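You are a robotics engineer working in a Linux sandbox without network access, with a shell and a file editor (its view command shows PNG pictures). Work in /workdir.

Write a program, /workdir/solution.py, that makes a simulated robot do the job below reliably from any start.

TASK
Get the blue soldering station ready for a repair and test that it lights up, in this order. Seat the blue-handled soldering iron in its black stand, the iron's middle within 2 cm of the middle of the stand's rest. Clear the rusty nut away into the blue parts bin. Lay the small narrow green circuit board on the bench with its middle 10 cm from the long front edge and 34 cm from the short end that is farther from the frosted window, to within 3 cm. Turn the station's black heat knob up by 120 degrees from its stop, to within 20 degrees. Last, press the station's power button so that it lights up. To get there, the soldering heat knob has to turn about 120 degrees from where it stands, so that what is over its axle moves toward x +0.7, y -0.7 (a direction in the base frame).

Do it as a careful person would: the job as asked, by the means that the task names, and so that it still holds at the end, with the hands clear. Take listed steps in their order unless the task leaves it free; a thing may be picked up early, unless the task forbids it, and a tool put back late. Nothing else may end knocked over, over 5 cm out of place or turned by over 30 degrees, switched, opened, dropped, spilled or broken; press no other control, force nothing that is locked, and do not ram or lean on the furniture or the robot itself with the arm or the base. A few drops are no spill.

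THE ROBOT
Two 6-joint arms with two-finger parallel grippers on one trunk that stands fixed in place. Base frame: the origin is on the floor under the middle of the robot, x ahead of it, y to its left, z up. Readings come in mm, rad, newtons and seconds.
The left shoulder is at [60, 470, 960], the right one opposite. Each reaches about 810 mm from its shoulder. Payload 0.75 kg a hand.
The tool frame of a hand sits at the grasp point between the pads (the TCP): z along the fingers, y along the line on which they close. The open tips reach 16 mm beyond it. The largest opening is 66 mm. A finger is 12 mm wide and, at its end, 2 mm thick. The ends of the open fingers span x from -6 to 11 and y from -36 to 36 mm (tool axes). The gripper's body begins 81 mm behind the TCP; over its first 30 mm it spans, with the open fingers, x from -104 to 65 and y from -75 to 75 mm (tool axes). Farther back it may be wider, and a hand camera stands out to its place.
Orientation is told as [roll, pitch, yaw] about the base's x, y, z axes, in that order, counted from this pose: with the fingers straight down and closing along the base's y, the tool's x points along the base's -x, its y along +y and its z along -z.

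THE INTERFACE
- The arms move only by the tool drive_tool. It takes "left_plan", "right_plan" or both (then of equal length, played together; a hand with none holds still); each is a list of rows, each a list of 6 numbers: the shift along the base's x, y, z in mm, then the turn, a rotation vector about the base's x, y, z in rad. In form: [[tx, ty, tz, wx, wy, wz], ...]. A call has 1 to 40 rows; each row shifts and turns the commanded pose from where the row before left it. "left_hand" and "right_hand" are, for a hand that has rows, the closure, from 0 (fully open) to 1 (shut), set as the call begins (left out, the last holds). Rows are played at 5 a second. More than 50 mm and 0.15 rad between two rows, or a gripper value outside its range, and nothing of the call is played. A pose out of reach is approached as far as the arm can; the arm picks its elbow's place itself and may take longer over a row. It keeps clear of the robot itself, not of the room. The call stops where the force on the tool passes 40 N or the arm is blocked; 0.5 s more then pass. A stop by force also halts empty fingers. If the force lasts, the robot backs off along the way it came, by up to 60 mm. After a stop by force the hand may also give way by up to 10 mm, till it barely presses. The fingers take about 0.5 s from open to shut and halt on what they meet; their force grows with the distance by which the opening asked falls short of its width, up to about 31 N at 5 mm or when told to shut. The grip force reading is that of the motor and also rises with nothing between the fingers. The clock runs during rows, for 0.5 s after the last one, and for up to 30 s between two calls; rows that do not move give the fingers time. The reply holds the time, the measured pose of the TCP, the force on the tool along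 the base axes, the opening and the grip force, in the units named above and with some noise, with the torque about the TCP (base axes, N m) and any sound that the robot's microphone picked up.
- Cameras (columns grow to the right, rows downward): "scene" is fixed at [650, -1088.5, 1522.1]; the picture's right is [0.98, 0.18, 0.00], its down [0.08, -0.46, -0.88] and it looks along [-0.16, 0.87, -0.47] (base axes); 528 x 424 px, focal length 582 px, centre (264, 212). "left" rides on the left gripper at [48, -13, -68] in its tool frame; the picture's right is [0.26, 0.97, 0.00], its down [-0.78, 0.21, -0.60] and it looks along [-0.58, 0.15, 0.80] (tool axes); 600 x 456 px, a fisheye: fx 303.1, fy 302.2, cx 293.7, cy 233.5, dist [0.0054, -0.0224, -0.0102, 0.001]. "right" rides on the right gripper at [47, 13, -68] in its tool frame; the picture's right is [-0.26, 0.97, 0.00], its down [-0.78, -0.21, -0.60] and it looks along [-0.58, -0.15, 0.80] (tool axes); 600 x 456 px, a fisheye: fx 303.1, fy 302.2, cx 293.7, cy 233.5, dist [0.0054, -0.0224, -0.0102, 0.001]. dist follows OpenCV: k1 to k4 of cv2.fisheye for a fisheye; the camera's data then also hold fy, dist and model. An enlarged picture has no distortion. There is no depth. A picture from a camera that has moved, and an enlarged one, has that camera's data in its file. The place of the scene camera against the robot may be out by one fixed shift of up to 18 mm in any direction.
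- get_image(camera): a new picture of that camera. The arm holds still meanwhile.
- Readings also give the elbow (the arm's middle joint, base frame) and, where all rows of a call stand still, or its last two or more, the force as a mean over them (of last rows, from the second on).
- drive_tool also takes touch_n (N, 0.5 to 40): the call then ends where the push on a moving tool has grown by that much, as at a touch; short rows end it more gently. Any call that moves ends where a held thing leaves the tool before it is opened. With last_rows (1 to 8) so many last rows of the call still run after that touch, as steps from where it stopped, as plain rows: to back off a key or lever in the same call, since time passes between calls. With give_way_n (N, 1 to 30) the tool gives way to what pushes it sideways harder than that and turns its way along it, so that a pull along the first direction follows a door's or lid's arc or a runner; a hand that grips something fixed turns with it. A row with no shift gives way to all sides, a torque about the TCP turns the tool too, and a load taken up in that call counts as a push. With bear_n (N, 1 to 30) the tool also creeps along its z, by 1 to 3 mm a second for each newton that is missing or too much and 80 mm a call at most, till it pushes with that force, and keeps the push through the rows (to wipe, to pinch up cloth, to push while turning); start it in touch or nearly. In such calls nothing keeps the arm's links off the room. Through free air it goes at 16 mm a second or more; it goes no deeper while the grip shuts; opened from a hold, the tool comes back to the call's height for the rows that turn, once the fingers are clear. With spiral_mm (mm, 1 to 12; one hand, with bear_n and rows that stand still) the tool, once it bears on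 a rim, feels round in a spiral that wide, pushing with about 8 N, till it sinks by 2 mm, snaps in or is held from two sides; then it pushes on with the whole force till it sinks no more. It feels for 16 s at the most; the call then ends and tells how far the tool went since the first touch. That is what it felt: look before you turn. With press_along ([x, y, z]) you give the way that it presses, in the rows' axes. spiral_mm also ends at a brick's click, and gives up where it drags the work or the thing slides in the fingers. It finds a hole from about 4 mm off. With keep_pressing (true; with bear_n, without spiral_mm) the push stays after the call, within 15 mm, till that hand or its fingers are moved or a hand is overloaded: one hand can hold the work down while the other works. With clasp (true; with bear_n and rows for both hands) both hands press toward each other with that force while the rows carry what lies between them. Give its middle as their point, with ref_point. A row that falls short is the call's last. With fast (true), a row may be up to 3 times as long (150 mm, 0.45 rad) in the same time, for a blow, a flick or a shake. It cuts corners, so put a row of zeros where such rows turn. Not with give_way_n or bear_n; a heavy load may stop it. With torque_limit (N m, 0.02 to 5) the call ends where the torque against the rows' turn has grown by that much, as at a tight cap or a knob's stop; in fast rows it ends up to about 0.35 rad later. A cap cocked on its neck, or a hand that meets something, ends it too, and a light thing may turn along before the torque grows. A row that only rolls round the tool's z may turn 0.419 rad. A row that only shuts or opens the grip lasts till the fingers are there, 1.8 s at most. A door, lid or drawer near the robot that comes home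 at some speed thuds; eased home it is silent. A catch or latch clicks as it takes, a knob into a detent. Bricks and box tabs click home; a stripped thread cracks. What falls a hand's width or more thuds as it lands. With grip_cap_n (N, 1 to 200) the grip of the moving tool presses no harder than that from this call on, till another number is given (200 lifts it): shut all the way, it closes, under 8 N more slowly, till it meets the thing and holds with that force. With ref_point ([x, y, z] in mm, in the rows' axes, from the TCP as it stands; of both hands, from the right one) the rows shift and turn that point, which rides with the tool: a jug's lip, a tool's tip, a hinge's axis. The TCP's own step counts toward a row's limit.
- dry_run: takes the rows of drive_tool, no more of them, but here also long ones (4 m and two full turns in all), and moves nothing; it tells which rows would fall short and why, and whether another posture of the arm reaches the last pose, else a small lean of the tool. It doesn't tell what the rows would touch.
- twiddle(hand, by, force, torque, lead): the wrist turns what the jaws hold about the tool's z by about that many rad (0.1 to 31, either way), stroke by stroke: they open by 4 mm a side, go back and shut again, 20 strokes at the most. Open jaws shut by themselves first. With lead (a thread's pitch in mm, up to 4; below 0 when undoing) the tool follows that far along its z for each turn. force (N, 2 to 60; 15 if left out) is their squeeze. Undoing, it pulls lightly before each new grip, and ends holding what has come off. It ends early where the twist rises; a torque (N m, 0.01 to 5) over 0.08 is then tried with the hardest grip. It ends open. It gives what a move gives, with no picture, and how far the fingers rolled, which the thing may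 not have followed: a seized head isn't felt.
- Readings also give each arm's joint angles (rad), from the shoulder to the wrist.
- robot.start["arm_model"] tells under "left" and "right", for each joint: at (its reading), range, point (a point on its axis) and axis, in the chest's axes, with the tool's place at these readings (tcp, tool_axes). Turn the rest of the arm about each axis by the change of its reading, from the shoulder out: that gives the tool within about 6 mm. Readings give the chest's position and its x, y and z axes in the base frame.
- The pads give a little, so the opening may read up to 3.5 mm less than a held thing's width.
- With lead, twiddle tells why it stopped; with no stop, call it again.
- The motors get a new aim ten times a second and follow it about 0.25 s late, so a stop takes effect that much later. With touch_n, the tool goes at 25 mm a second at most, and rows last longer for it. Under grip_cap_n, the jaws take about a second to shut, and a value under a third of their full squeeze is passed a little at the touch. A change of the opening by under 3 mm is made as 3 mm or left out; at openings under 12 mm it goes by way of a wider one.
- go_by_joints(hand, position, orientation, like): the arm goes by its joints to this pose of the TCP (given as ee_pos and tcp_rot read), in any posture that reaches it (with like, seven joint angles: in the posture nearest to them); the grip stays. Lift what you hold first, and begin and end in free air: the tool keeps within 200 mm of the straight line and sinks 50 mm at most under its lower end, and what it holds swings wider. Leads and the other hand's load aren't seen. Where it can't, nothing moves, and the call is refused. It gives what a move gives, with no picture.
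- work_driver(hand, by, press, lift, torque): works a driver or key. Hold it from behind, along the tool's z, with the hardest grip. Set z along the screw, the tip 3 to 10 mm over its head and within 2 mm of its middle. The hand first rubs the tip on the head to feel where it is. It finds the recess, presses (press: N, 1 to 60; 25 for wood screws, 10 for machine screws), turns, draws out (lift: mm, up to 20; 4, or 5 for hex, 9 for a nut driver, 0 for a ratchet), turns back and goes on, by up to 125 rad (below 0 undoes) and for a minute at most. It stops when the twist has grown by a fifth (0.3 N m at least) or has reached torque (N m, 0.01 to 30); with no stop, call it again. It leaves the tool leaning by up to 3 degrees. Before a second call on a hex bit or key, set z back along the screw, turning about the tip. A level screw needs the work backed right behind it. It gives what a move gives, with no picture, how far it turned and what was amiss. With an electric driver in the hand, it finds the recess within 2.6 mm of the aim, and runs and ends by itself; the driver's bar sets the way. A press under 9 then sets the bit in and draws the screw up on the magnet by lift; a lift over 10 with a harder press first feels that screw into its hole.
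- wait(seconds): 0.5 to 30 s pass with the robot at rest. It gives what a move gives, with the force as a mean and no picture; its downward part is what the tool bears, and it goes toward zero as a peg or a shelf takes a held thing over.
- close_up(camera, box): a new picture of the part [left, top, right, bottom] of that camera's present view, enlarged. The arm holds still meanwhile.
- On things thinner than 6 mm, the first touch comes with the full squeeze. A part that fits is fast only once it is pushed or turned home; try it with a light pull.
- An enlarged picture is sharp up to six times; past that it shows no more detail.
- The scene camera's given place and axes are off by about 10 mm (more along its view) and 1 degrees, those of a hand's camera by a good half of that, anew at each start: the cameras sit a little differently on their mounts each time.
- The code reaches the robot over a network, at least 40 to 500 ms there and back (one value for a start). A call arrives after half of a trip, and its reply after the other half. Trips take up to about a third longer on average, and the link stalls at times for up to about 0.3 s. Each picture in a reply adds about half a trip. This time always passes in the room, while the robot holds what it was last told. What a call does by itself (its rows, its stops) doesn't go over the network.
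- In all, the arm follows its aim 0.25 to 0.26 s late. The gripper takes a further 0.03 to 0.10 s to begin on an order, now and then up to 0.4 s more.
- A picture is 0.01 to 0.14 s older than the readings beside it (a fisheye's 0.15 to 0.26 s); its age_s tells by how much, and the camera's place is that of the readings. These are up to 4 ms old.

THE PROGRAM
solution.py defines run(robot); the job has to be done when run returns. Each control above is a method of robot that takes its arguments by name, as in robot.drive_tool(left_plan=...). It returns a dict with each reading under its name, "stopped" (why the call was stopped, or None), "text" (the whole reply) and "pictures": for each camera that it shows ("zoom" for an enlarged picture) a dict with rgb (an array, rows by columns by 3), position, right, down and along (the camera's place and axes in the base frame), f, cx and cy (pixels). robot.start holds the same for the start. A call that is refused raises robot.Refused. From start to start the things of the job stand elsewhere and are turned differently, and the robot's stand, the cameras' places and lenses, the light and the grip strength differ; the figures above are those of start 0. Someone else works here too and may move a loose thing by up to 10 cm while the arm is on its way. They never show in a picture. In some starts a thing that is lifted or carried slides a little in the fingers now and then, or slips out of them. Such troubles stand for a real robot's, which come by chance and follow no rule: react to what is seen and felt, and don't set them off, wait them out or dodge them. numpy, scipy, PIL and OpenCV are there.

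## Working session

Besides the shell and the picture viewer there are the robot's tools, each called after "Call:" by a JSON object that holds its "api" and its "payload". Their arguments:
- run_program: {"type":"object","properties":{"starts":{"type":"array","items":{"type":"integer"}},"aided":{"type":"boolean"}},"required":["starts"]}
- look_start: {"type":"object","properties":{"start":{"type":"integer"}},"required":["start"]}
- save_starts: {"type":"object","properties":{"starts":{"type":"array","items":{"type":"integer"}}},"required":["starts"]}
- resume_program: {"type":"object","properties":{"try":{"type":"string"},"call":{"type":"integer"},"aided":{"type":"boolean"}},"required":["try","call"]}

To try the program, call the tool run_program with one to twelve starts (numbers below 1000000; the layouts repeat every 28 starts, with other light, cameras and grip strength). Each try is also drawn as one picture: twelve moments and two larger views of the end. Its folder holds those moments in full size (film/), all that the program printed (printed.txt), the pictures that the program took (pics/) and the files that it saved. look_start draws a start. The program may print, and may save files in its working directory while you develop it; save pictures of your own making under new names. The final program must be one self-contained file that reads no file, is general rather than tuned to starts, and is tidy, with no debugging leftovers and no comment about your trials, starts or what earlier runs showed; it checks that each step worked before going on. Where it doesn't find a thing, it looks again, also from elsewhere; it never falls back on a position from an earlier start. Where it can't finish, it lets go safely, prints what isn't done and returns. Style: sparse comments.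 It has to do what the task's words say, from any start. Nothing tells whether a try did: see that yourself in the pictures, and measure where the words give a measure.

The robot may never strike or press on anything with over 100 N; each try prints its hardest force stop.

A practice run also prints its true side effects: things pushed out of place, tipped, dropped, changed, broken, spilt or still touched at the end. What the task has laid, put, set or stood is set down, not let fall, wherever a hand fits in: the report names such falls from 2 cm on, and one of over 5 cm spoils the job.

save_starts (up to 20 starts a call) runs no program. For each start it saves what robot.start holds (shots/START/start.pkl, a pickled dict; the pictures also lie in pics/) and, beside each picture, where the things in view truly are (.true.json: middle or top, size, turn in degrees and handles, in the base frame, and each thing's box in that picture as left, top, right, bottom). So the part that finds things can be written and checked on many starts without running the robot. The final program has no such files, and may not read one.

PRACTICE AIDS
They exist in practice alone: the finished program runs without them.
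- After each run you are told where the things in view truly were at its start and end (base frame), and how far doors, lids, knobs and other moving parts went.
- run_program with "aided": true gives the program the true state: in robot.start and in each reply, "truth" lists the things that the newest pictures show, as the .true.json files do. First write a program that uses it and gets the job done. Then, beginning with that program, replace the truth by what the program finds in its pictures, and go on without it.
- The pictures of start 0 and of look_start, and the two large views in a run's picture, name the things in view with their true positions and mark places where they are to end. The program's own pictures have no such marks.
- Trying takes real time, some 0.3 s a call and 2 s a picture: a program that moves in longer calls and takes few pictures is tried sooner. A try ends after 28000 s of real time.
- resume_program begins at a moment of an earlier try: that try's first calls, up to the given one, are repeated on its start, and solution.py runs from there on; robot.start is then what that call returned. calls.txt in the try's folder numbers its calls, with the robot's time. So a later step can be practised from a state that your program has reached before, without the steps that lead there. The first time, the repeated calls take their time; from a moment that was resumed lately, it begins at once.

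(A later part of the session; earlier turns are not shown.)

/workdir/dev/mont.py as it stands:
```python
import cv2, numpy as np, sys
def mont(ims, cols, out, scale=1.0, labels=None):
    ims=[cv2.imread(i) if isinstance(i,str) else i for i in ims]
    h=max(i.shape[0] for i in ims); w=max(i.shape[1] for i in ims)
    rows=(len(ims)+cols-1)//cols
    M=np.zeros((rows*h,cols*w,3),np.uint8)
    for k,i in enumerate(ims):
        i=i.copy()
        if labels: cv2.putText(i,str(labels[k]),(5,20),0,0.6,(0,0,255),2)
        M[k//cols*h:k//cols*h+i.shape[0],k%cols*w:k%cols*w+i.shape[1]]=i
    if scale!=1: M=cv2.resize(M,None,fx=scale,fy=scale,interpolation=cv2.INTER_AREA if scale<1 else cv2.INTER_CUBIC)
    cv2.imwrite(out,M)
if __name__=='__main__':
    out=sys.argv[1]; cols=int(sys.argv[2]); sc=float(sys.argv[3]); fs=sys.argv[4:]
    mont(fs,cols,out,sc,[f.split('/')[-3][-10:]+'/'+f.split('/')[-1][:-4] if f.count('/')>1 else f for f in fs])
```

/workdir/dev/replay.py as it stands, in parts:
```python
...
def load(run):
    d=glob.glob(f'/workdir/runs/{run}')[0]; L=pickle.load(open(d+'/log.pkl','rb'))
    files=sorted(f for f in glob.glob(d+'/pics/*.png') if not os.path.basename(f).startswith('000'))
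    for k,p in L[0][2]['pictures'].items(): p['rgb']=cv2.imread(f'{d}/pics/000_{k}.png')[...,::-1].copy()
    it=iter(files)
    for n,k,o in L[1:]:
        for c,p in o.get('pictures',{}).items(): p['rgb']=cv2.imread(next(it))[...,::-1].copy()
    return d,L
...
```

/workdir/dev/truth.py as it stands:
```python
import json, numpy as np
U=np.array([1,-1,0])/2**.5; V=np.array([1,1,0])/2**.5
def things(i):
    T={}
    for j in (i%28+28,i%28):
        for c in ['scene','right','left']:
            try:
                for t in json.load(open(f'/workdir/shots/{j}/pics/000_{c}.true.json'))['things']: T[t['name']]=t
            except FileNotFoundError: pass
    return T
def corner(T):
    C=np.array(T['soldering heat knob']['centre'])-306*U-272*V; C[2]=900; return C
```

```bash
cd /workdir; cat src/f_job.py
```

```text
# ---------------------------------------------------------------- the job

# Seated, the handle lies in the rear V and the shaft in the front one: the iron's middle from the rest's, and its dip.
SEAT, DIP = np.array([3.0, 0, 5]), np.radians(6)
WIDTHS = {IRON: (13, 25), STAND: (0.3, 9), NUT: (14, 25), BOARD: (13, 23)}
BOARD_PLACE = (340, 100)
KNOB, BUTTON = np.array([-15.0, -26, 0]), np.array([-2.0, 34, 0])
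# The pointer's angle from straight up, clockwise, when the knob is at its stop.
STOP, HEAT = np.radians(-120), np.radians(120)


def lean(R):
    return (np.degrees(np.arccos(min(1, -R[2, 2]))) / 15) ** 2


def grip_ways(point, R, gaps, reach, floor):
    """Ways to straddle a point: with the tips past it by a depth in reach, and by floor or more over the bench."""
    for extra, gap in gaps:
        drop = max(-(R[2] @ [x, y, 0]) for x in (-5, 5) for y in (-gap / 2 - 1, gap / 2 + 1))
        depth = min(reach[1], (point[2] - TOP - floor - drop) / -R[2, 2])
        if depth >= reach[0]:
            yield Way(extra + lean(R) + (reach[1] - depth) / 2, point - R @ [4.5, 0, 16 - depth], R, gap, -45 * R[:, 2])


class Job(Workplace):
    def __init__(self, robot):
        super().__init__(robot)
        self.nose = None

    def poised(self, arm, way):
        """Whether the arm is near the start of the way, and can reach its end."""
        shift, angle = span(arm.pose, way.at(1))
        return shift < 14 and angle < 0.2 and all(arm.solve(*way.at(share)) is not None for share in (0, 0.5, 1))

    def pick(self, arm, shape, plan, dearest=np.inf):
        """Take a thing, looking at it afresh from just above, unless there is no way cheap enough."""
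        if shape not in self.things:
            self.hunt(arm, shape)
        for _ in range(8):
            planned = self.things[shape]
            way = plan(planned)
            if way is None or way.cost > dearest:
                return False
            if abs(arm.gap - way.gap) > 3:
                arm.set_gap(way.gap)
            self.travel(arm, arm.solve(*way.at(1)), within=5)
            if not self.find(shape, [self.look(arm)]):
                self.hunt(arm, shape)
                if np.linalg.norm(self.things[shape].p - planned.p) > 10:
                    continue
                self.travel(arm, arm.solve(*way.at(1)), within=5)
                self.look(arm)
            thing = self.things[shape]
            way.follow(planned, thing)
            if not self.poised(arm, way):
                continue
            self.straight(arm, way.at(0.4), within=2.5)
            self.straight(arm, way.at(0), step=5, within=4, tries=2)
            arm.set_gap(0)
            p, R = arm.pose
            if WIDTHS[shape][0] < arm.gap < WIDTHS[shape][1]:
                arm.load = Thing(shape, (thing.p - p) @ R + [0, (p - way.p) @ R[:, 1], 0], R.T @ thing.R)
                return True
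            self.withdraw(arm, way.gap)
            self.hunt(arm, shape)
        raise Trouble(f"the {NAMES[shape]} could not be gripped")

    def withdraw(self, arm, gap):
        """Open the fingers and draw them back along their length."""
        if arm.load is not None:
            self.let_go(arm, gap)
        else:
            arm.set_gap(gap)
        p, R = arm.pose
        self.straight(arm, (p - 45 * R[:, 2], R))

    def slide(self, arm, shape, plan, drawback, lengths, yaws=(0,)):
        """Grip a thing and slide it over the bench to the place with the least drawback."""
        if not self.pick(arm, shape, plan):
            raise Trouble(f"the {NAMES[shape]} cannot be reached")
        (p, R), ways = arm.pose, []
        start = arm.load.held_by(p, R)
        for angle, length, yaw in itertools.product(degrees(0, 340, 20), lengths, yaws):
            moved = Thing(shape, start.p + rz(angle) @ [length, 0, 0], rz(yaw) @ start.R)
            overhang = max(0, 12 - ((moved.world(shape.corners.mean(0)) - self.corner) @ self.axes)[:2].min() + shape.footprint[2])
            end = moved.p + rz(yaw) @ (p - start.p)
            ways.append(Way(drawback(moved) + overhang + length / 10 + 10 * abs(yaw), end, rz(yaw) @ R, 30, p - end, (0, 0, -yaw)))
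        way = self.best_way(arm, ways)
        if way:
            self.straight(arm, way.at(0), step=6, within=4, tries=2)
        self.withdraw(arm, arm.gap + 18)
        self.hunt(arm, shape)
        self.trace()

    def let_go(self, arm, gap):
        self.things[arm.load.shape] = arm.load.held_by(*arm.pose)
        arm.load = None
        arm.set_gap(gap)

    def recover(self, arm):
        shape = arm.load.shape
        self.let_go(arm, OPEN)
        self.hunt(arm, shape)

    def carry(self, arm, target, plan):
        """Bring the load over its place. The target is looked at from the side, since the hand hides it from there."""
        for _ in range(8):
            load, way = arm.load, plan(arm.load)
            if way is None:
                raise Trouble(f"the place for the {NAMES[load.shape]} cannot be reached")
            self.travel(arm, arm.solve(*way.at(1)), within=5)
            if self.lost(arm):
                return None
            self.look(arm)
            way.allow_for(load, arm.load)
            if target:
                planned = self.things[target]
                self.hunt(arm, target)
                target = target if np.linalg.norm(self.things[target].p - planned.p) > 30 else None
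            elif self.poised(arm, way):
                return way
        raise Trouble(f"the {NAMES[arm.load.shape]} cannot be brought over its place")

    def lying(self, stand):
        """The stand's axes, turned to the way that the iron is to point."""
        return stand.R @ rz(np.pi * (stand.R[:, 0] @ self.nose < 0))

    def cramp(self, stand):
        """By how much a seated iron and the start of its lead lack room beside the bin and before the station."""
        X = stand.p + np.outer(np.linspace(-105, 115, 23), self.lying(stand)[:, 0])
        room = [distance_to(self.things[STATION], X, [((-20, -65, -26), (150, 65, 69))])]
        room += [distance_to(self.things[BIN], X, [BIN.bounds])] if BIN in self.things else []
        return max(0, 45 - np.min(room))

    def stand_way(self, stand):
        ways = []
        for plate, flip, pitch, roll in itertools.product((-29, 26), (-1, 1), degrees(-40, 40, 8), degrees(-30, 30, 6)):
            R = stand.R @ ry(roll) @ rz(flip * np.pi / 2) @ ry(pitch) @ DOWN
            for way in grip_ways(stand.world([plate, 0, -5]), R, ((0, 26),), (6, 10), 11):
                way.cost += 12 * abs(roll) + (plate < 0)
                ways.append(way)
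        return self.best_way(self.right, ways, skip=(STAND,))

    def seat_way(self, load):
        """How to lower an iron that lies so in the hand onto the stand's rest."""
        arm, stand, ways = self.right, self.things[STAND], []
        for flip, roll in itertools.product((0, np.pi), degrees(-60, 60, 10)):
            lying = self.lying(stand) @ rz(flip)
            R = lying @ ry(DIP) @ rx(roll) @ load.R.T
            if -R[2, 2] > 0.7:
                ways.append(Way(10 * flip + lean(R), stand.p + lying @ SEAT - R @ load.p, R, 36, 45 * UP))
        held, arm.load = arm.load, load
        way = self.best_way(arm, ways, rests_on=(STAND,))
        arm.load = held
        return way

    def iron_way(self, iron):
        ways, seats = [], [np.inf]
        for flip, pitch, along in itertools.product((0, np.pi), degrees(-36, 36, 12), (-10, -3, -17)):
            rel = ry(pitch) @ rz(flip) @ DOWN
            seat = self.seat_way(Thing(IRON, [4.5, 0, 7] - along * rel[0], rel.T))
            for roll in degrees(-40, 40, 5) if seat else ():
                for way in grip_ways(iron.world([along, 0, 0]), iron.R @ rx(roll) @ rel, ((0, 50), (1, 42), (2.5, 35)), (4, 10), -1):
                    way.cost += seat.cost + abs(along + 10) / 10
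                    ways.append(way)
            seats += [seat.cost] if seat else []
        for way in ways:
            way.cost -= min(seats)
        return self.best_way(self.right, ways, skip=(IRON,))

    def drag_way(self, iron):
        """Any grip of the handle, even a shallow one with a finger on the bench."""
        ways = []
        for flip, pitch, roll, along in itertools.product((0, np.pi), degrees(-36, 36, 12), degrees(-48, 48, 4), (-10, -35, -60, -80)):
            R = iron.R @ rx(roll) @ ry(pitch) @ rz(flip) @ DOWN
            for way in grip_ways(iron.world([along, 0, 0]), R, ((0, 36), (2, 30)), (4, 10), -5):
                way.cost += 10 * abs(roll) + abs(along + 35) / 15
                ways.append(way)
        return self.best_way(self.right, ways, skip=(IRON,))

    def awkward(self, arm, thing, reach):
        """The drawback of a place that is far from the arm's shoulder or near other things."""
        others = [distance_to(other, thing.p) for other in self.things.values() if other.shape is not thing.shape]
        return max(0, np.hypot(*(thing.p - SHOULDER[arm.side])[:2]) - reach) / 3 + max(0, 70 - min(others)) / 2

    def iron_offset(self, views):
        """Where the iron's middle is from the middle of the rest, in the stand's axes; None if it is not in sight."""
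        self.find(STAND, views)
        stand = self.things[STAND]
        return (self.things[IRON].p - stand.p) @ stand.R if self.find(IRON, views) else None

    def look_round(self, arm, point, swings):
        self.views = []
        for swing in swings:
            facing = self.heading((90 if arm is self.right else 0) + swing)
            self.travel(arm, self.vantage(arm, point + rz(facing) @ [0, -2 * swing, 0], facing))
            self.look(arm)
        return self.views

    def seat_iron(self):
        arm, tipped = self.right, 0
        if STAND not in self.things:
            self.hunt(arm, STAND)
        # Pointing away from the station and the way it lies, the iron bends its lead least.
        self.nose = self.axes @ [1, -0.8, 0]
        self.nose = self.lying(self.things[STAND])[:, 0]
        if self.cramp(self.things[STAND]) > 27:
            self.slide(arm, STAND, self.stand_way, self.cramp, (16, 26, 36), degrees(-18, 18, 6))
        for attempt in range(7):
            if not self.pick(arm, IRON, self.iron_way, np.inf if attempt > 1 or tipped else 40):
                self.slide(arm, IRON, self.drag_way, lambda iron: self.awkward(arm, iron, 600), (40, 70, 100))
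                continue
            self.lead = None
            if tipped:
                self.free_lead()
            way = self.carry(arm, STAND, self.seat_way)
            if way:
                self.straight(arm, way.at(0.45), within=2.5)
                self.straight(arm, way.at(-0.04), step=4, within=3, tries=2)
                # With its flange against the front V, the iron's weight is well ahead of the rear one.
                forward = unit(way.R @ arm.load.R[:, 0] * [1, 1, 0])
                self.straight(arm, (way.at(-0.04)[0] + 11 * forward, way.R), step=2)
            if self.lost(arm):
                self.recover(arm)
                continue
            self.withdraw(arm, way.gap)
            arm.set_gap(OPEN)
            offset = self.iron_offset(self.look_round(arm, self.things[STAND].p, (-25, 25)))
            if offset is None:
                self.hunt(arm, IRON)
            self.trace()
            if offset is not None and np.linalg.norm(offset) < 18 and self.things[IRON].R[2, 0] < 0.08:
                return
            tipped += 1
        raise Trouble("the iron does not stay in its stand")

    def free_lead(self):
        """Hold the iron high, so that its lead comes off whatever it has caught on."""
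        arm = self.right
        self.travel(arm, self.vantage(arm, self.spot(230, 90), bearing(-arm.pose[1][:, 0]), 300))

    def nut_way(self, nut, arm=None):
        ways = []
        for flat, skew, pitch, roll in itertools.product(degrees(0, 300, 60), degrees(-15, 15, 15), degrees(-40, 40, 8), degrees(-16, 16, 8)):
            R = nut.R @ rz(flat + skew) @ rx(roll) @ ry(pitch) @ DOWN
            for way in grip_ways(nut.p, R, ((0, 46), (1, 39), (2.5, 33)), (2, 8), -2):
                way.cost += abs(skew) * 6 + abs(roll) * 8
                ways.append(way)
        return self.best_way(arm or self.left, ways, skip=(NUT,))

    def bin_way(self, load):
        """The hand just fits into the bin with its rail along it, if it leans outward and swings in on the way down."""
        arm, bin_, ways = self.left, self.things[BIN], []
        across = bin_.R[:, 1] * np.sign(bin_.R[:, 1] @ (bin_.p - SHOULDER[arm.side]))
        along = np.cross(UP, across)
        lowest = np.concatenate([load.world(load.shape.corners), box((0, 9.5), (-17, 17), (16, 16))])
        for tilt, roll, (drop, dear) in itertools.product(degrees(0, 42, 6), degrees(-10, 10, 10), ((0, 0), (11, 4), (30, 25))):
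            R = rz(bearing(across)) @ rx(roll) @ hand_rot(0, tilt)
            high = TOP + 4 + drop - (lowest @ R[2]).min()
            for out, aside, (swing, drift) in itertools.product(np.arange(-4, 51, 9), (-20, 0, 20), ((0, 0), (0.12, 0), (0.24, 0), (0.24, 15))):
                p = bin_.p + out * across + aside * along - R @ load.p
                cost = lean(R) / 2 + abs(aside) / 40 + swing + dear
                ways.append(Way(cost, np.array([*p[:2], high]), R, 32, (150 - drop) * UP + drift * across, -swing * along))
        return self.best_way(arm, ways, floor=BIN)

    def wake_left(self):
        arm = self.left
        self.travel(self.right, self.right.solve(np.array([380, -450, 1130.0]), hand_rot(0)))
        arm.jump(np.array([350, 250, 1170.0]), hand_rot(-np.pi / 4))
        shots = [arm.snap()]
        for place, swing, high in (((30, 230), 0, 205), ((70, 110), 15, 180)):
            arm.follow(arm.glide(arm.q, self.vantage(arm, self.spot(*place), self.heading(swing), high)))
            shots.append(arm.snap())
        self.calibrate(arm, shots)
        for shot in shots[:0:-1]:
            view = arm.view(shot)
            if not self.locate(arm, view):
                raise Trouble("the left camera does not know the bench")
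            self.views.append(view)

    def bin_nut(self):
        arm = self.left
        self.wake_left()
        if not self.find(BIN, self.views):
            self.hunt(arm, BIN)
        for shape in (BOARD, NUT):
            self.find(shape, self.views)
        self.trace()
        for _ in range(5):
            self.pick(arm, NUT, self.nut_way)
            way = self.carry(arm, BIN, self.bin_way)
            if way:
                for share in (0.75, 0.45, 0.15):
                    self.straight(arm, way.at(share), step=10, within=3)
                self.straight(arm, way.at(0), step=5, within=3, tries=2)
            if self.lost(arm):
                self.recover(arm)
                continue
            self.let_go(arm, way.gap)
            self.look(arm)
            for share in (0.15, 0.45, 1):
                self.straight(arm, way.at(share), step=10, within=4)
                self.look(arm)
            del self.things[NUT]
            self.travel(arm, arm.solve(np.array([320, 400, 1160.0]), hand_rot(0)))
            return
        raise Trouble("the nut does not get into the bin")

    def board_way(self, board):
        arm, ways = self.right, []
        for flip, pitch in itertools.product((0, np.pi), degrees(-42, 42, 7)):
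            rel = rz(flip) @ ry(pitch) @ DOWN
            lays = [arm.solve(self.spot(*BOARD_PLACE, 10), rz(yaw) @ rel) for yaw in degrees(0, 330, 30)]
            lay = min([strain(q) for q in lays if q is not None], default=60)
            for along, roll in itertools.product((0, -12, 12, -24, 24), degrees(-12, 12, 6)):
                for way in grip_ways(board.world([along, 0, 2.5]), board.R @ rx(roll) @ rel, ((0, 44), (1, 37), (2.5, 31)), (3, 8), -2):
                    way.cost += lay + abs(along) / 10 + abs(roll) * 20
                    ways.append(way)
        return self.best_way(arm, ways, skip=(BOARD,))

    def lay_way(self, load):
        arm, ways = self.right, []
        for yaw, du, dv in itertools.product(degrees(0, 345, 15), (0, -12, 12), (0, -12, 12)):
            R = rz(yaw) @ load.R.T
            p = self.spot(BOARD_PLACE[0] + du, BOARD_PLACE[1] + dv, BOARD.height)
            cost = np.hypot(du, dv) / 2 + np.linalg.norm(rotvec(R @ arm.pose[1].T))
            if self.lead is not None:
                cost += max(0, 25 - self.lead.query(p + np.outer(np.linspace(-40, 40, 9), rz(yaw)[:, 0]))[0].min())
            ways.append(Way(cost, p - R @ load.p, R, 34, 30 * UP))
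        return self.best_way(arm, ways)

    def lay_board(self):
        arm, goal = self.right, self.spot(*BOARD_PLACE)
        for _ in range(5):
            self.pick(arm, BOARD, self.board_way)
            way = self.carry(arm, None, self.lay_way)
            if way:
                self.straight(arm, way.at(0.5), within=2.5)
                self.straight(arm, way.at(-0.03), step=4, within=3, tries=2)
            if self.lost(arm):
                self.recover(arm)
                continue
            self.let_go(arm, way.gap)
            p, R = arm.pose
            self.straight(arm, (p - 45 * R[:, 2], R))
            arm.set_gap(OPEN)
            if not self.find(BOARD, self.look_round(arm, goal, (0,))):
                self.hunt(arm, BOARD)
            if np.linalg.norm((self.things[BOARD].p - goal)[:2]) < 21:
                return
        raise Trouble("the circuit board does not get to its place")

    def panel_pose(self, point, rise, side, roll=0.0):
        """The hand with the middle of its tips at a point of the station, coming from above by rise."""
        station = self.things[STATION]
        R = station.R @ rx(roll) @ rz(side) @ hand_rot(0, np.pi / 2 - rise)
        return station.world(point) - R @ [4.5, 0, 16], R

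    def knob_pose(self, rise, roll):
        return self.panel_pose([-2.5 - 5 * np.sin(rise), KNOB[1], 0] + rx(roll) @ [0, 0, -1.5], rise, 0, roll)

    def stroke_way(self, wanted):
        """The rise and the first and last roll of the longest free stroke, up to the wanted turn."""
        arm, best, rolls = self.right, None, degrees(-60, 60, 2.5)
        for rise in degrees(21, 60, 3):
            poses = [self.knob_pose(rise, roll) for roll in rolls]
            path = [arm.solve(*pose) for pose in poses]
            cost = np.full(len(rolls), np.inf)
            for k, q in enumerate(path):
                if q is not None and arm.solve(poses[k][0] - 45 * poses[k][1][:, 2], poses[k][1]) is not None:
                    cost[k] = strain(q) + self.crowding(arm, [q], 34, skip=(STATION,))
            for a, b in itertools.combinations(range(len(rolls)), 2):
                swept = min(rolls[b] - rolls[a], abs(wanted))
                total = cost[a:b + 1].max() + 3 * abs(wanted) / swept
                if total < (best[0] if best else 60):
                    best = total, rise, *(rolls[a], rolls[a] + swept)[::int(np.sign(wanted))]
        if best is None:
            raise Trouble("the knob cannot be reached")
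        way = Way(best[0], *self.knob_pose(*best[1:3]), 34, None)
        way.back, way.stroke = -45 * way.R[:, 2], best[1:]
        return way

    def face_panel(self, arm, way):
        self.travel(arm, arm.solve(*way.at(1)), within=5)
        view = self.look(arm)
        station = fit(self.things[STATION], [view], first_step=4.0)
        if station.quality > 0.5:
            self.things[STATION] = station
        return view

    def pointer(self, view):
        """The angle of the knob's white line from straight up, clockwise."""
        station = self.things[STATION]
        angles, radii = degrees(-180, 178, 2), np.arange(3, 9, 0.75)
        rays = np.stack([0 * angles, -np.sin(angles), np.cos(angles)], -1)

        def ring(centre, radii):
            px = view.pixel(station.world(centre + radii[:, None, None] * rays)).astype(np.float32)
            return cv2.remap(view.light, px, None, cv2.INTER_LINEAR)

        centres = [KNOB + [0, y, z] for y in np.arange(-6, 6.1, 0.5) for z in np.arange(-6, 6.1, 0.5)]
        centre = max(centres, key=lambda c: ring(c, np.array([12.5]))[0, np.abs(angles) > 1.4].mean() - ring(c, np.array([8.5, 9.5])).mean())
        line = ring(centre, radii).mean(0)
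        line = np.convolve(np.tile(line - np.median(line), 3), np.ones(7) / 7, "same")[len(angles):-len(angles)]
        return angles[line.argmax()] if line.max() > 0.4 else None

    def turn_knob(self):
        arm, wanted = self.right, HEAT
        arm.set_gap(34)
        for _ in range(12):
            way = self.stroke_way(wanted)
            angle = self.pointer(self.face_panel(arm, way))
            if angle is None:
                continue
            wanted = STOP + HEAT - angle
            if abs(wanted) < np.radians(8):
                return
            way = self.stroke_way(wanted)
            rise, first, last = way.stroke
            self.straight(arm, way.at(0.5), within=2.5)
            self.straight(arm, way.at(0), step=5, within=2.5, tries=2)
            arm.set_gap(0)
            if 14 < arm.gap < 25:
                rolls = np.linspace(first, last, 2 + int(abs(last - first) / 0.05))[1:]
                arm.follow([ik(arm.side, *self.knob_pose(rise, roll)) for roll in rolls])
                wanted -= 0.8 * (last - first)
            arm.set_gap(34)
            p, R = arm.pose
            self.straight(arm, (p - 45 * R[:, 2], R))
        raise Trouble("the heat knob does not get to its mark")

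    def press_way(self):
        ways = []
        for rise, side in itertools.product(degrees(21, 48, 3), degrees(-20, 20, 10)):
            p, R = self.panel_pose(BUTTON + [-5 * np.sin(rise), 0, -3], rise, side)
            ways.append(Way(4 * rise + 4 * abs(side), p, R, 0, -45 * R[:, 2]))
        return self.best_way(self.right, ways, skip=(STATION,))

    def lit(self, view):
        return False

    def switch_on(self):
        arm = self.right
        for push in (6,):
            way = self.press_way()
            if way is None:
                break
            if self.lit(self.face_panel(arm, way)):
                return
            way = self.press_way()
            arm.set_gap(0)
            inward = self.things[STATION].R[:, 0]
            self.straight(arm, (way.p - 12 * inward, way.R), within=2)
            self.straight(arm, (way.p + push * inward, way.R), step=3)
            self.straight(arm, (way.p - 15 * inward, way.R))
            arm.set_gap(40)
            self.face_panel(arm, way)
        self.look_round(arm, self.spot(280, 150), (0,))


def run(robot):
    job = Job(robot)
    job.survey()
    job.seat_iron()
    job.bin_nut()
    job.lay_board()
    job.turn_knob()
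    job.switch_on()
```

```bash
cd /workdir; cat dev/tr.sh; tail -42 runs/014_start0/trace.txt | cut -c1-220; ls runs/014_start0; cat dev/plan.py; cat dev/p1.py; cat dev/ed.py; cat dev/pics.py
```

```text
#!/bin/bash
# tr.sh RUN FROM [TO] [grep -v pattern]
awk -v a=$2 -v b=${3:-9999} '($1+0>=a && $1+0<=b) || /Trouble|Error/' /workdir/runs/$1/trace.txt | grep -vE "${4:-^$}" | sed 's/stopped in row/row/; s/(\(right\|left\) hand).*measured one//; s/\.0\b//g; s/  */ /g; s/\[ /[/g' | cut -c1-140
97   gap 0 -> 22.4 31.1
98   move right 14 calls 1 at [ 703. -114.  938.] err [ 0.5 -1.   2.4] F [-30.  -9.   2.] gap 22.4 
99   gap 34 -> 34.3 0.0
100   move right 6 calls 1 at [ 686. -149.  960.] err [ 1.9 -1.1  1.1] F [32.  9. -4.] gap 34.3 
100 stroke_way cost 7.7 gap 34 z [ 0.4  8.7 -5. ] x [-0.2 -5.  -8.7]
101   move right 10 calls 1 at [ 670. -136.  960.] err [-0.  -0.1  1.4] F [23.  8. -5.] gap 34.3 
102 TRUTH ldering iron [526.0, -99.0, 937.0] -14.0 [914.0, 960.0] iron stand [519.0, -98.0, 931.0] -106.0  rusty nut [640.0, 97.0, 910.0] -5.0 [904.0, 916.0] ircuit board [608.0, -259.0, 903.0] 44.0 [900.0, 907.0]
102 locate right True jump [-0.2  0.1 -0.2] [0.  0.  0.1]
102 pointer -42.0
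102 stroke_way cost 6.5 gap 34 z [ 1.2  8.3 -5.4] x [ 0.3 -5.5 -8.4]
103   move right 3 calls 1 at [ 681. -121.  951.] err [-1.4 -0.8  1.8] F [-23. -11.  -1.] gap 34.3 
104   move right 5 calls 1 at [ 697. -109.  938.] err [-0.6 -0.5  1.4] F [-27. -13.  -0.] gap 34.3 
105   gap 0 -> 22.4 31.2
106   move right 13 calls 1 at [ 702. -114.  938.] err [ 0.5 -1.1  2.5] F [-28.  -9.   2.] gap 22.1 
107   gap 34 -> 34.3 0.0
108   move right 6 calls 1 at [ 682. -149.  958.] err [ 0.9 -0.4 -0.4] F [29. 10. -4.] gap 34.3 
108 stroke_way cost 4.2 gap 34 z [-0.3  8.7 -4.9] x [-2.3 -4.8 -8.5]
109   move right 7 calls 1 at [ 673. -140.  958.] err [1.1 0.2 0.2] F [25.  8. -5.] gap 34.3 
110 TRUTH ldering iron [526.0, -99.0, 937.0] -14.0 [914.0, 960.0] iron stand [519.0, -98.0, 931.0] -106.0  rusty nut [640.0, 97.0, 910.0] -5.0 [904.0, 916.0] ircuit board [608.0, -259.0, 903.0] 44.0 [900.0, 907.0]
110 locate right True jump [-0.  -0.  -0.1] [ 0.   0.  -0.1]
110 pointer -6.000000000000001
110 press_way cost 13.8 gap 0 z [ 1.6  6.9 -7.1] x [-1.6 -6.9 -7.1]
111   move right 14 calls 1 at [632. -79. 969.] err [-0.3 -0.8 -0.7] F [-22. -17.  -3.] gap 34.3 
112 TRUTH ldering iron [526.0, -99.0, 937.0] -14.0 [914.0, 960.0] iron stand [519.0, -98.0, 931.0] -106.0  rusty nut [640.0, 97.0, 910.0] -5.0 [904.0, 916.0] ircuit board [608.0, -259.0, 903.0] 44.0 [900.0, 907.0]
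112 locate right True jump [ 1.8 -1.5  0.4] [-0.3 -0.6 -0.5]
112 lit False
112 press_way cost 14.1 gap 0 z [ 1.6  6.9 -7.1] x [-1.6 -6.9 -7.1]
113   gap 0 -> 0.0 22.5
114   move right 5 calls 1 at [655. -70. 939.] err [-0.5  0.3  1.5] F [-28. -18.  -4.] gap 0.0 
115   move right 8 calls 1 at [667. -61. 927.] err [ -1.7  -3.3 -10.7] F [ 1.  0. -0.] gap 0.0 
116 STOP stopped in row 4 (right hand): the force on the tool passed its limit at 40 N (the readings are from after the stop); the commanded pose is now the measured one [[0.9, -0.8, 0.4], [-9.1, -6.7, 2.0]]
117 STOP stopped in row 4 (right hand): the force on the tool passed its limit at 40 N (the readings are from after the stop); the commanded pose is now the measured one [[0.2, -0.5, 0.3], [20.1, 12.8, 3.3]]
118 STOP stopped in row 4 (right hand): the force on the tool passed its limit at 40 N (the readings are from after the stop); the commanded pose is now the measured one [[0.7, -0.4, 0.0], [19.2, 13.3, 4.9]]
120   move right 3 calls 5 at [653. -72. 934.] err [-0.4 -0.3 -3.5] F [20. 14. -1.] gap 0.0 
121   gap 40 -> 40.0 0.0
123   move right 6 calls 2 at [637. -79. 972.] err [-0.3 -0.1  2.9] F [5. 2. 6.] gap 40.0 
124 TRUTH ldering iron [526.0, -99.0, 937.0] -14.0 [914.0, 960.0] iron stand [519.0, -98.0, 931.0] -106.0  rusty nut [640.0, 97.0, 910.0] -5.0 [904.0, 916.0] ircuit board [608.0, -259.0, 903.0] 44.0 [900.0, 907.0]
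124 locate right True jump [-0.3  0.2  0.1] [0. 0. 0.]
125   move right 14 calls 1 at [ 542. -216. 1072.] err [ 0.4  0.7 -2.6] F [20. 10.  4.] gap 40.0 
126 TRUTH ldering iron [526.0, -99.0, 937.0] -14.0 [914.0, 960.0] iron stand [519.0, -98.0, 931.0] -106.0  rusty nut [640.0, 97.0, 910.0] -5.0 [904.0, 916.0] ircuit board [608.0, -259.0, 903.0] 44.0 [900.0, 907.0]
126 locate right True jump [-0.3  2.2  0.5] [0.3 0.1 0.1]
calls 127 real 394 cpu 22
calls.txt
film
film.png
log.pkl
pics
printed.txt
solution.py
trace.txt
import sys,glob,pickle,time; sys.path.insert(0,'/workdir/dev')
import truth as TR
exec(''.join(open(f).read() for f in sorted(glob.glob('/workdir/src/*.py'))))
np.set_printoptions(precision=1,suppress=True,linewidth=200)
class Rb: start=pickle.load(open('/workdir/shots/0/start.pkl','rb'))
def job(i):
    T=TR.things(i); j=Job(Rb); j.corner=TR.corner(T); j.axes=rz(-np.pi/4)
    P=lambda n:np.array(T[n].get('centre') or T[n].get('top'),float); Y=lambda n,a=0:rz(np.radians(T[n]['yaw']+a))
    j.things[IRON]=Thing(IRON,P('soldering iron'),Y('soldering iron'))
    j.things[STAND]=Thing(STAND,P('iron stand'),Y('iron stand',90))
    j.things[NUT]=Thing(NUT,P('rusty nut'),Y('rusty nut',30))
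    j.things[BOARD]=Thing(BOARD,P('green circuit board'),Y('green circuit board'))
    j.things[BIN]=Thing(BIN,P('salvage bin'),Y('salvage bin',90))
    R=rz(np.pi/4); j.things[STATION]=Thing(STATION,P('soldering heat knob')-R@[-8,-26,0],R)
    for a in (j.left,j.right): a.read=ik(a.side,np.array([350,-200 if a is j.right else 200,1100.]),hand_rot(0))
    return j
def B(j,p): return ((p-j.corner)@j.axes)[:2].round()
def seat_at(j,nose):
    s=j.things[STAND]; L=s.R@rz(0 if s.R[:,0]@nose>0 else np.pi)
    return Thing(IRON,s.p+L@[11,0,5],L@ry(DIP))
def c(w): return '  -' if w is None else '%3.0f'%w.cost
def tilt(w): return '  ' if w is None else '%2.0f'%np.degrees(np.arccos(-w.R[2,2]))
def held(t,w): return Thing(t.shape,(t.p-w.p)@w.R,w.R.T@t.R)
exec(open('/workdir/dev/plan.py').read())
for i in [int(a) for a in sys.argv[1:]] or range(28):
    j=job(i); t0=time.time(); I=j.things[IRON]; S=j.things[STAND]; sh=SHOULDER['right']
    j.nose=j.axes@[1,-.8,0]; j.nose=j.lying(S)[:,0]; cr=j.cramp(S)
    if cr>27:
        w=j.stand_way(S); p,R=w.p,w.R; j.right.read=j.right.solve(p,R)
        def pk(*a): j.right.load=held(S,w); return True
        def st(arm,pose,**k): arm.read=arm.solve(*pose)
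        def wd(arm,g): j.things[STAND]=arm.load.held_by(*arm.pose); arm.load=None
        j.pick,j.straight,j.withdraw,j.hunt,j.trace=pk,st,wd,lambda *a:0,lambda:0
        j.slide(j.right,STAND,None,j.cramp,(16,26,36),degrees(-18,18,6)); S2=j.things[STAND]
        print(i,'SHIFT cramp %.0f -> %.0f'%(cr,j.cramp(S2)),'grip',c(w),tilt(w),B(j,S2.p)-B(j,S.p),np.degrees(rotvec(S2.R@S.R.T))[2].round()); S=S2
    w=j.iron_way(I)
    if w is None or w.cost>40: d=j.drag_way(I); print(i,'DRAG',c(d),tilt(d),d and (d.gap,held(I,d).p))
    0; out=f'{i:2d} iron d{np.linalg.norm((I.p-sh)[:2]):.0f} c{c(w)} t{tilt(w)} | stand d{np.linalg.norm((S.p-sh)[:2]):.0f}'
    nose=j.axes@[1,-.8,0]
    if w:
        s=j.seat_way(held(I,w)); out+=f' c{c(s)} t{tilt(s)}'; nose=s.R@held(I,w).R[:,0]
    else: out+='         '
    for sg in (1,-1):
        T=seat_at(j,sg*nose); X=T.world(np.c_[np.linspace(-125,103,40),np.zeros((40,2))])
        out+=' room %3.0f'%min((distance_to(j.things[o],X)-np.where(np.arange(40)<25,10,3)).min() for o in (BIN,STATION))
    j.things[IRON]=seat_at(j,nose)
    N=j.things[NUT]; w=j.nut_way(N); out+=f' | nut d{np.linalg.norm((N.p-SHOULDER["left"])[:2]):.0f} c{c(w)} t{tilt(w)}'
    if w: j.left.load=held(N,w); w=j.bin_way(j.left.load); out+=f' bin c{c(w)}'; j.left.load=None
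    del j.things[NUT]
    D=j.things[BOARD]; w=j.board_way(D); out+=f' | board c{c(w)} t{tilt(w)}'
    if w:
        j.right.load=held(D,w); j.right.read=j.right.solve(w.p,w.R); w=j.lay_way(j.right.load); out+=f' lay c{c(w)}'
        if w: j.things[BOARD]=j.right.load.held_by(w.p,w.R)
        j.right.load=None
    try: w=j.stroke_way(HEAT); out+=f' | knob d{np.linalg.norm((w.p-sh)[:2]):.0f} c{c(w)} {np.degrees(w.stroke).round()}'
    except Trouble: out+=' | knob -'
    w=j.press_way(); out+=f' press c{c(w)} t{tilt(w)}'
    print(out,flush=True)
def sub(f,a,b,n=1):
    f='/workdir/src/'+f if '/' not in f else f
    s=open(f).read(); assert s.count(a)>=1,(f,a); open(f,'w').write(s.replace(a,b,n))
def between(f,a,b,new):
    f='/workdir/src/'+f if '/' not in f else f
    s=open(f).read(); i=s.index(a); j=s.index(b,i+1) if b else len(s); open(f,'w').write(s[:i]+new+s[j:])
import sys,glob,pickle,os; sys.path.insert(0,'/workdir/dev')
import mont
def pics(run):
    L=pickle.load(open(f'/workdir/runs/{run}/log.pkl','rb')); fs=sorted(f for f in glob.glob(f'/workdir/runs/{run}/pics/*.png') if '/000' not in f)
    return dict(zip([i for i,l in enumerate(L) if i and l[2].get('pictures')],fs)),L
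if __name__=='__main__':
    ims=[];lab=[]
    for a in sys.argv[1:]:
        if '_' in a: P,_=pics(a); r=a.split('start')[1]
        else: k=int(a); k=sorted(P)[k] if k<0 else k; ims.append(P[k]); lab.append(f'{r}:{k}')
    mont.mont(ims,min(len(ims),3) if len(ims)<7 else 4,'/workdir/dev/a.png',float(os.environ.get('SC',0.85 if len(ims)<7 else 0.7)),lab)
```

```bash
cd /workdir; python3 dev/pics.py 014_start0 110 112 124 126 61 63
```

```text
(no output)
```

View /workdir/dev/a.png

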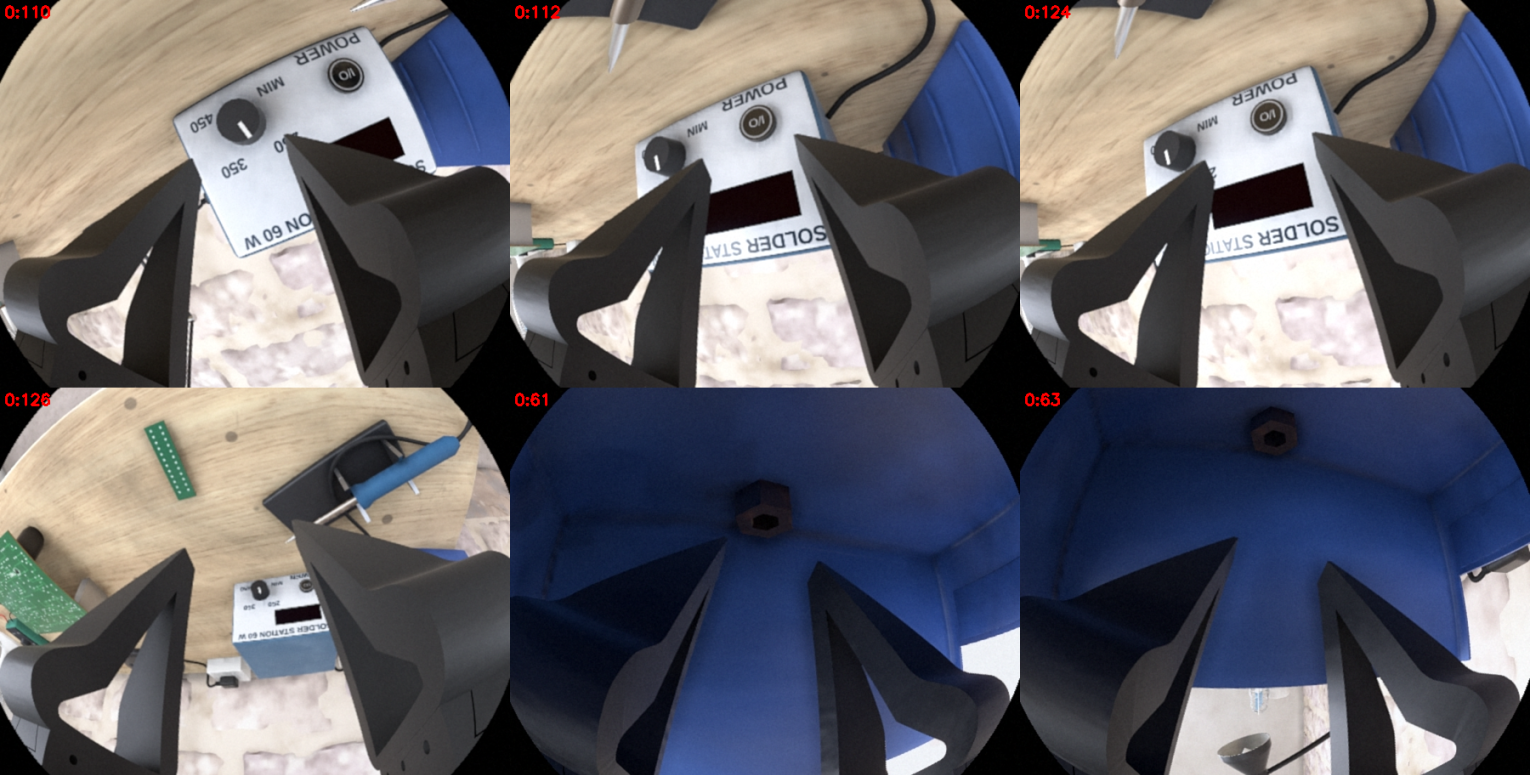

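```bash
cd /workdir; cat runs/014_start0/printed.txt | cut -c1-600; python3 - <<'E'
import pickle
L=pickle.load(open('/workdir/runs/014_start0/log.pkl','rb'))
for i,l in enumerate(L):
    t=l[2].get('text','')
    if 'heard' in t:
        k=t.index('heard'); print(i,l[0],repr(t[max(0,k-60):k+100]))
print(L[115][2]['text']); print([k for k in L[115][2]])
print([t for t in L[124][2]['truth'] if 'solder' in t['name'] or 'button' in t['name']])
E
```

```text
115 drive_tool ' [[1.0, 0.0, 0.0], [0.0, 1.0, 0.0001], [0.0, -0.0001, 1.0]]\nheard: click, click'
t: 244.6
left_ee_pos: [321.2, 406.0, 1169.7]
left_tcp_rot: [0.033, -0.012, -0.023]
left_force: [0.7, -0.8, 0.3]
left_mean force: [0.55, -0.15, 0.2]
left_torque: [-0.01, 0.04, 0.0]
left_finger_gap: 31.9
left_finger_force: 0.1
left_joint angles: [0.267, -0.239, 0.0, 1.457, -0.037, 1.922, 0.23]
left_elbow: [47.1, 473.9, 1266.0]
right_ee_pos: [668.2, -58.9, 931.3]
right_tcp_rot: [0.037, -0.773, 0.522]
right_force: [1.0, 0.4, -0.4]
right_mean force: [-1.42, -1.87, -0.19]
right_torque: [-0.26, 0.45, -0.06]
right_finger_gap: 0.0
right_finger_force: 23.1
right_joint angles: [0.599, 1.168, 0.0, 0.232, -0.021, 0.97, 0.066]
right_elbow: [307.2, -301.0, 1023.1]
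right joints allow a turn about the tool's z of: [2.967, -2.967]
chest position: [-0.0, -0.0, 960.1]
chest axes: [[1.0, 0.0, 0.0], [0.0, 1.0, 0.0001], [0.0, -0.0001, 1.0]]
heard: click, click
['stopped', 'text', 't', 'left_ee_pos', 'left_tcp_rot', 'left_force', 'left_mean force', 'left_torque', 'left_finger_gap', 'left_finger_force', 'left_joint angles', 'left_elbow', 'right_ee_pos', 'right_tcp_rot', 'right_force', 'right_mean force', 'right_torque', 'right_finger_gap', 'right_finger_force', 'right_joint angles', 'right_elbow', "right joints allow a turn about the tool's z of", 'chest position', 'chest axes', 'heard', 'truth', 'pictures']
[{'name': 'soldering iron', 'centre': [526.0, -99.0, 937.0], 'size': [204.0, 24.0, 24.0], 'yaw': -14.0, 'tilt': 23, 'foot_top_z': [914.0, 960.0]}, {'name': 'soldering heat knob', 'centre': [711.0, -101.0, 926.0], 'handles': [[710.0, -102.0, 926.0]], 'moves': 'turns', 'axis': [0.72, 0.69, 0.0], 'pivot': [716.0, -96.0, 926.0], 'now': 109.6, 'shut_open': [0.0, 240.0]}, {'name': 'soldering station power button', 'centre': [674.0, -54.0, 926.0], 'handles': [[672.0, -55.0, 926.0]], 'moves': 'slides', 'axis': [0.72, 0.69, 0.0], 'now': -0.0, 'shut_open': [0.0, 2.0]}, {'name': 'soldering iron stand', 'centre': [547.0, -107.0, 924.0], 'size': [70.0, 150.0, 49.0], 'yaw': -106.0, 'tilt': 0, 'foot_top_z': [900.0, 949.0]}, {'name': 'soldering station', 'centre': [753.0, -25.0, 947.0], 'size': [130.0, 150.0, 95.0], 'yaw': -46.0, 'tilt': 0, 'foot_top_z': [900.0, 995.0]}, {'name': 'soldering iron lead', 'centre': [510.0, -57.0, 914.0], 'corners': [[370.0, -53.0, 916.0], [377.0, -75.0, 934.0], [685.0, 2.0, 915.0], [681.0, 4.0, 913.0]], 'top_z': 944.0}, {'name': 'soldering station cord', 'centre': [825.0, 123.0, 916.0], 'corners': [[824.0, 187.0, 951.0],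 [807.0, 27.0, 920.0], [807.0, 27.0, 920.0], [851.0, 173.0, 919.0]], 'top_z': 958.0}, {'name': 'soldering station plug', 'centre': [803.0, 208.0, 940.0], 'size': [36.0, 40.0, 43.0], 'yaw': 45.0, 'tilt': 0, 'foot_top_z': [918.0, 961.0]}]
```

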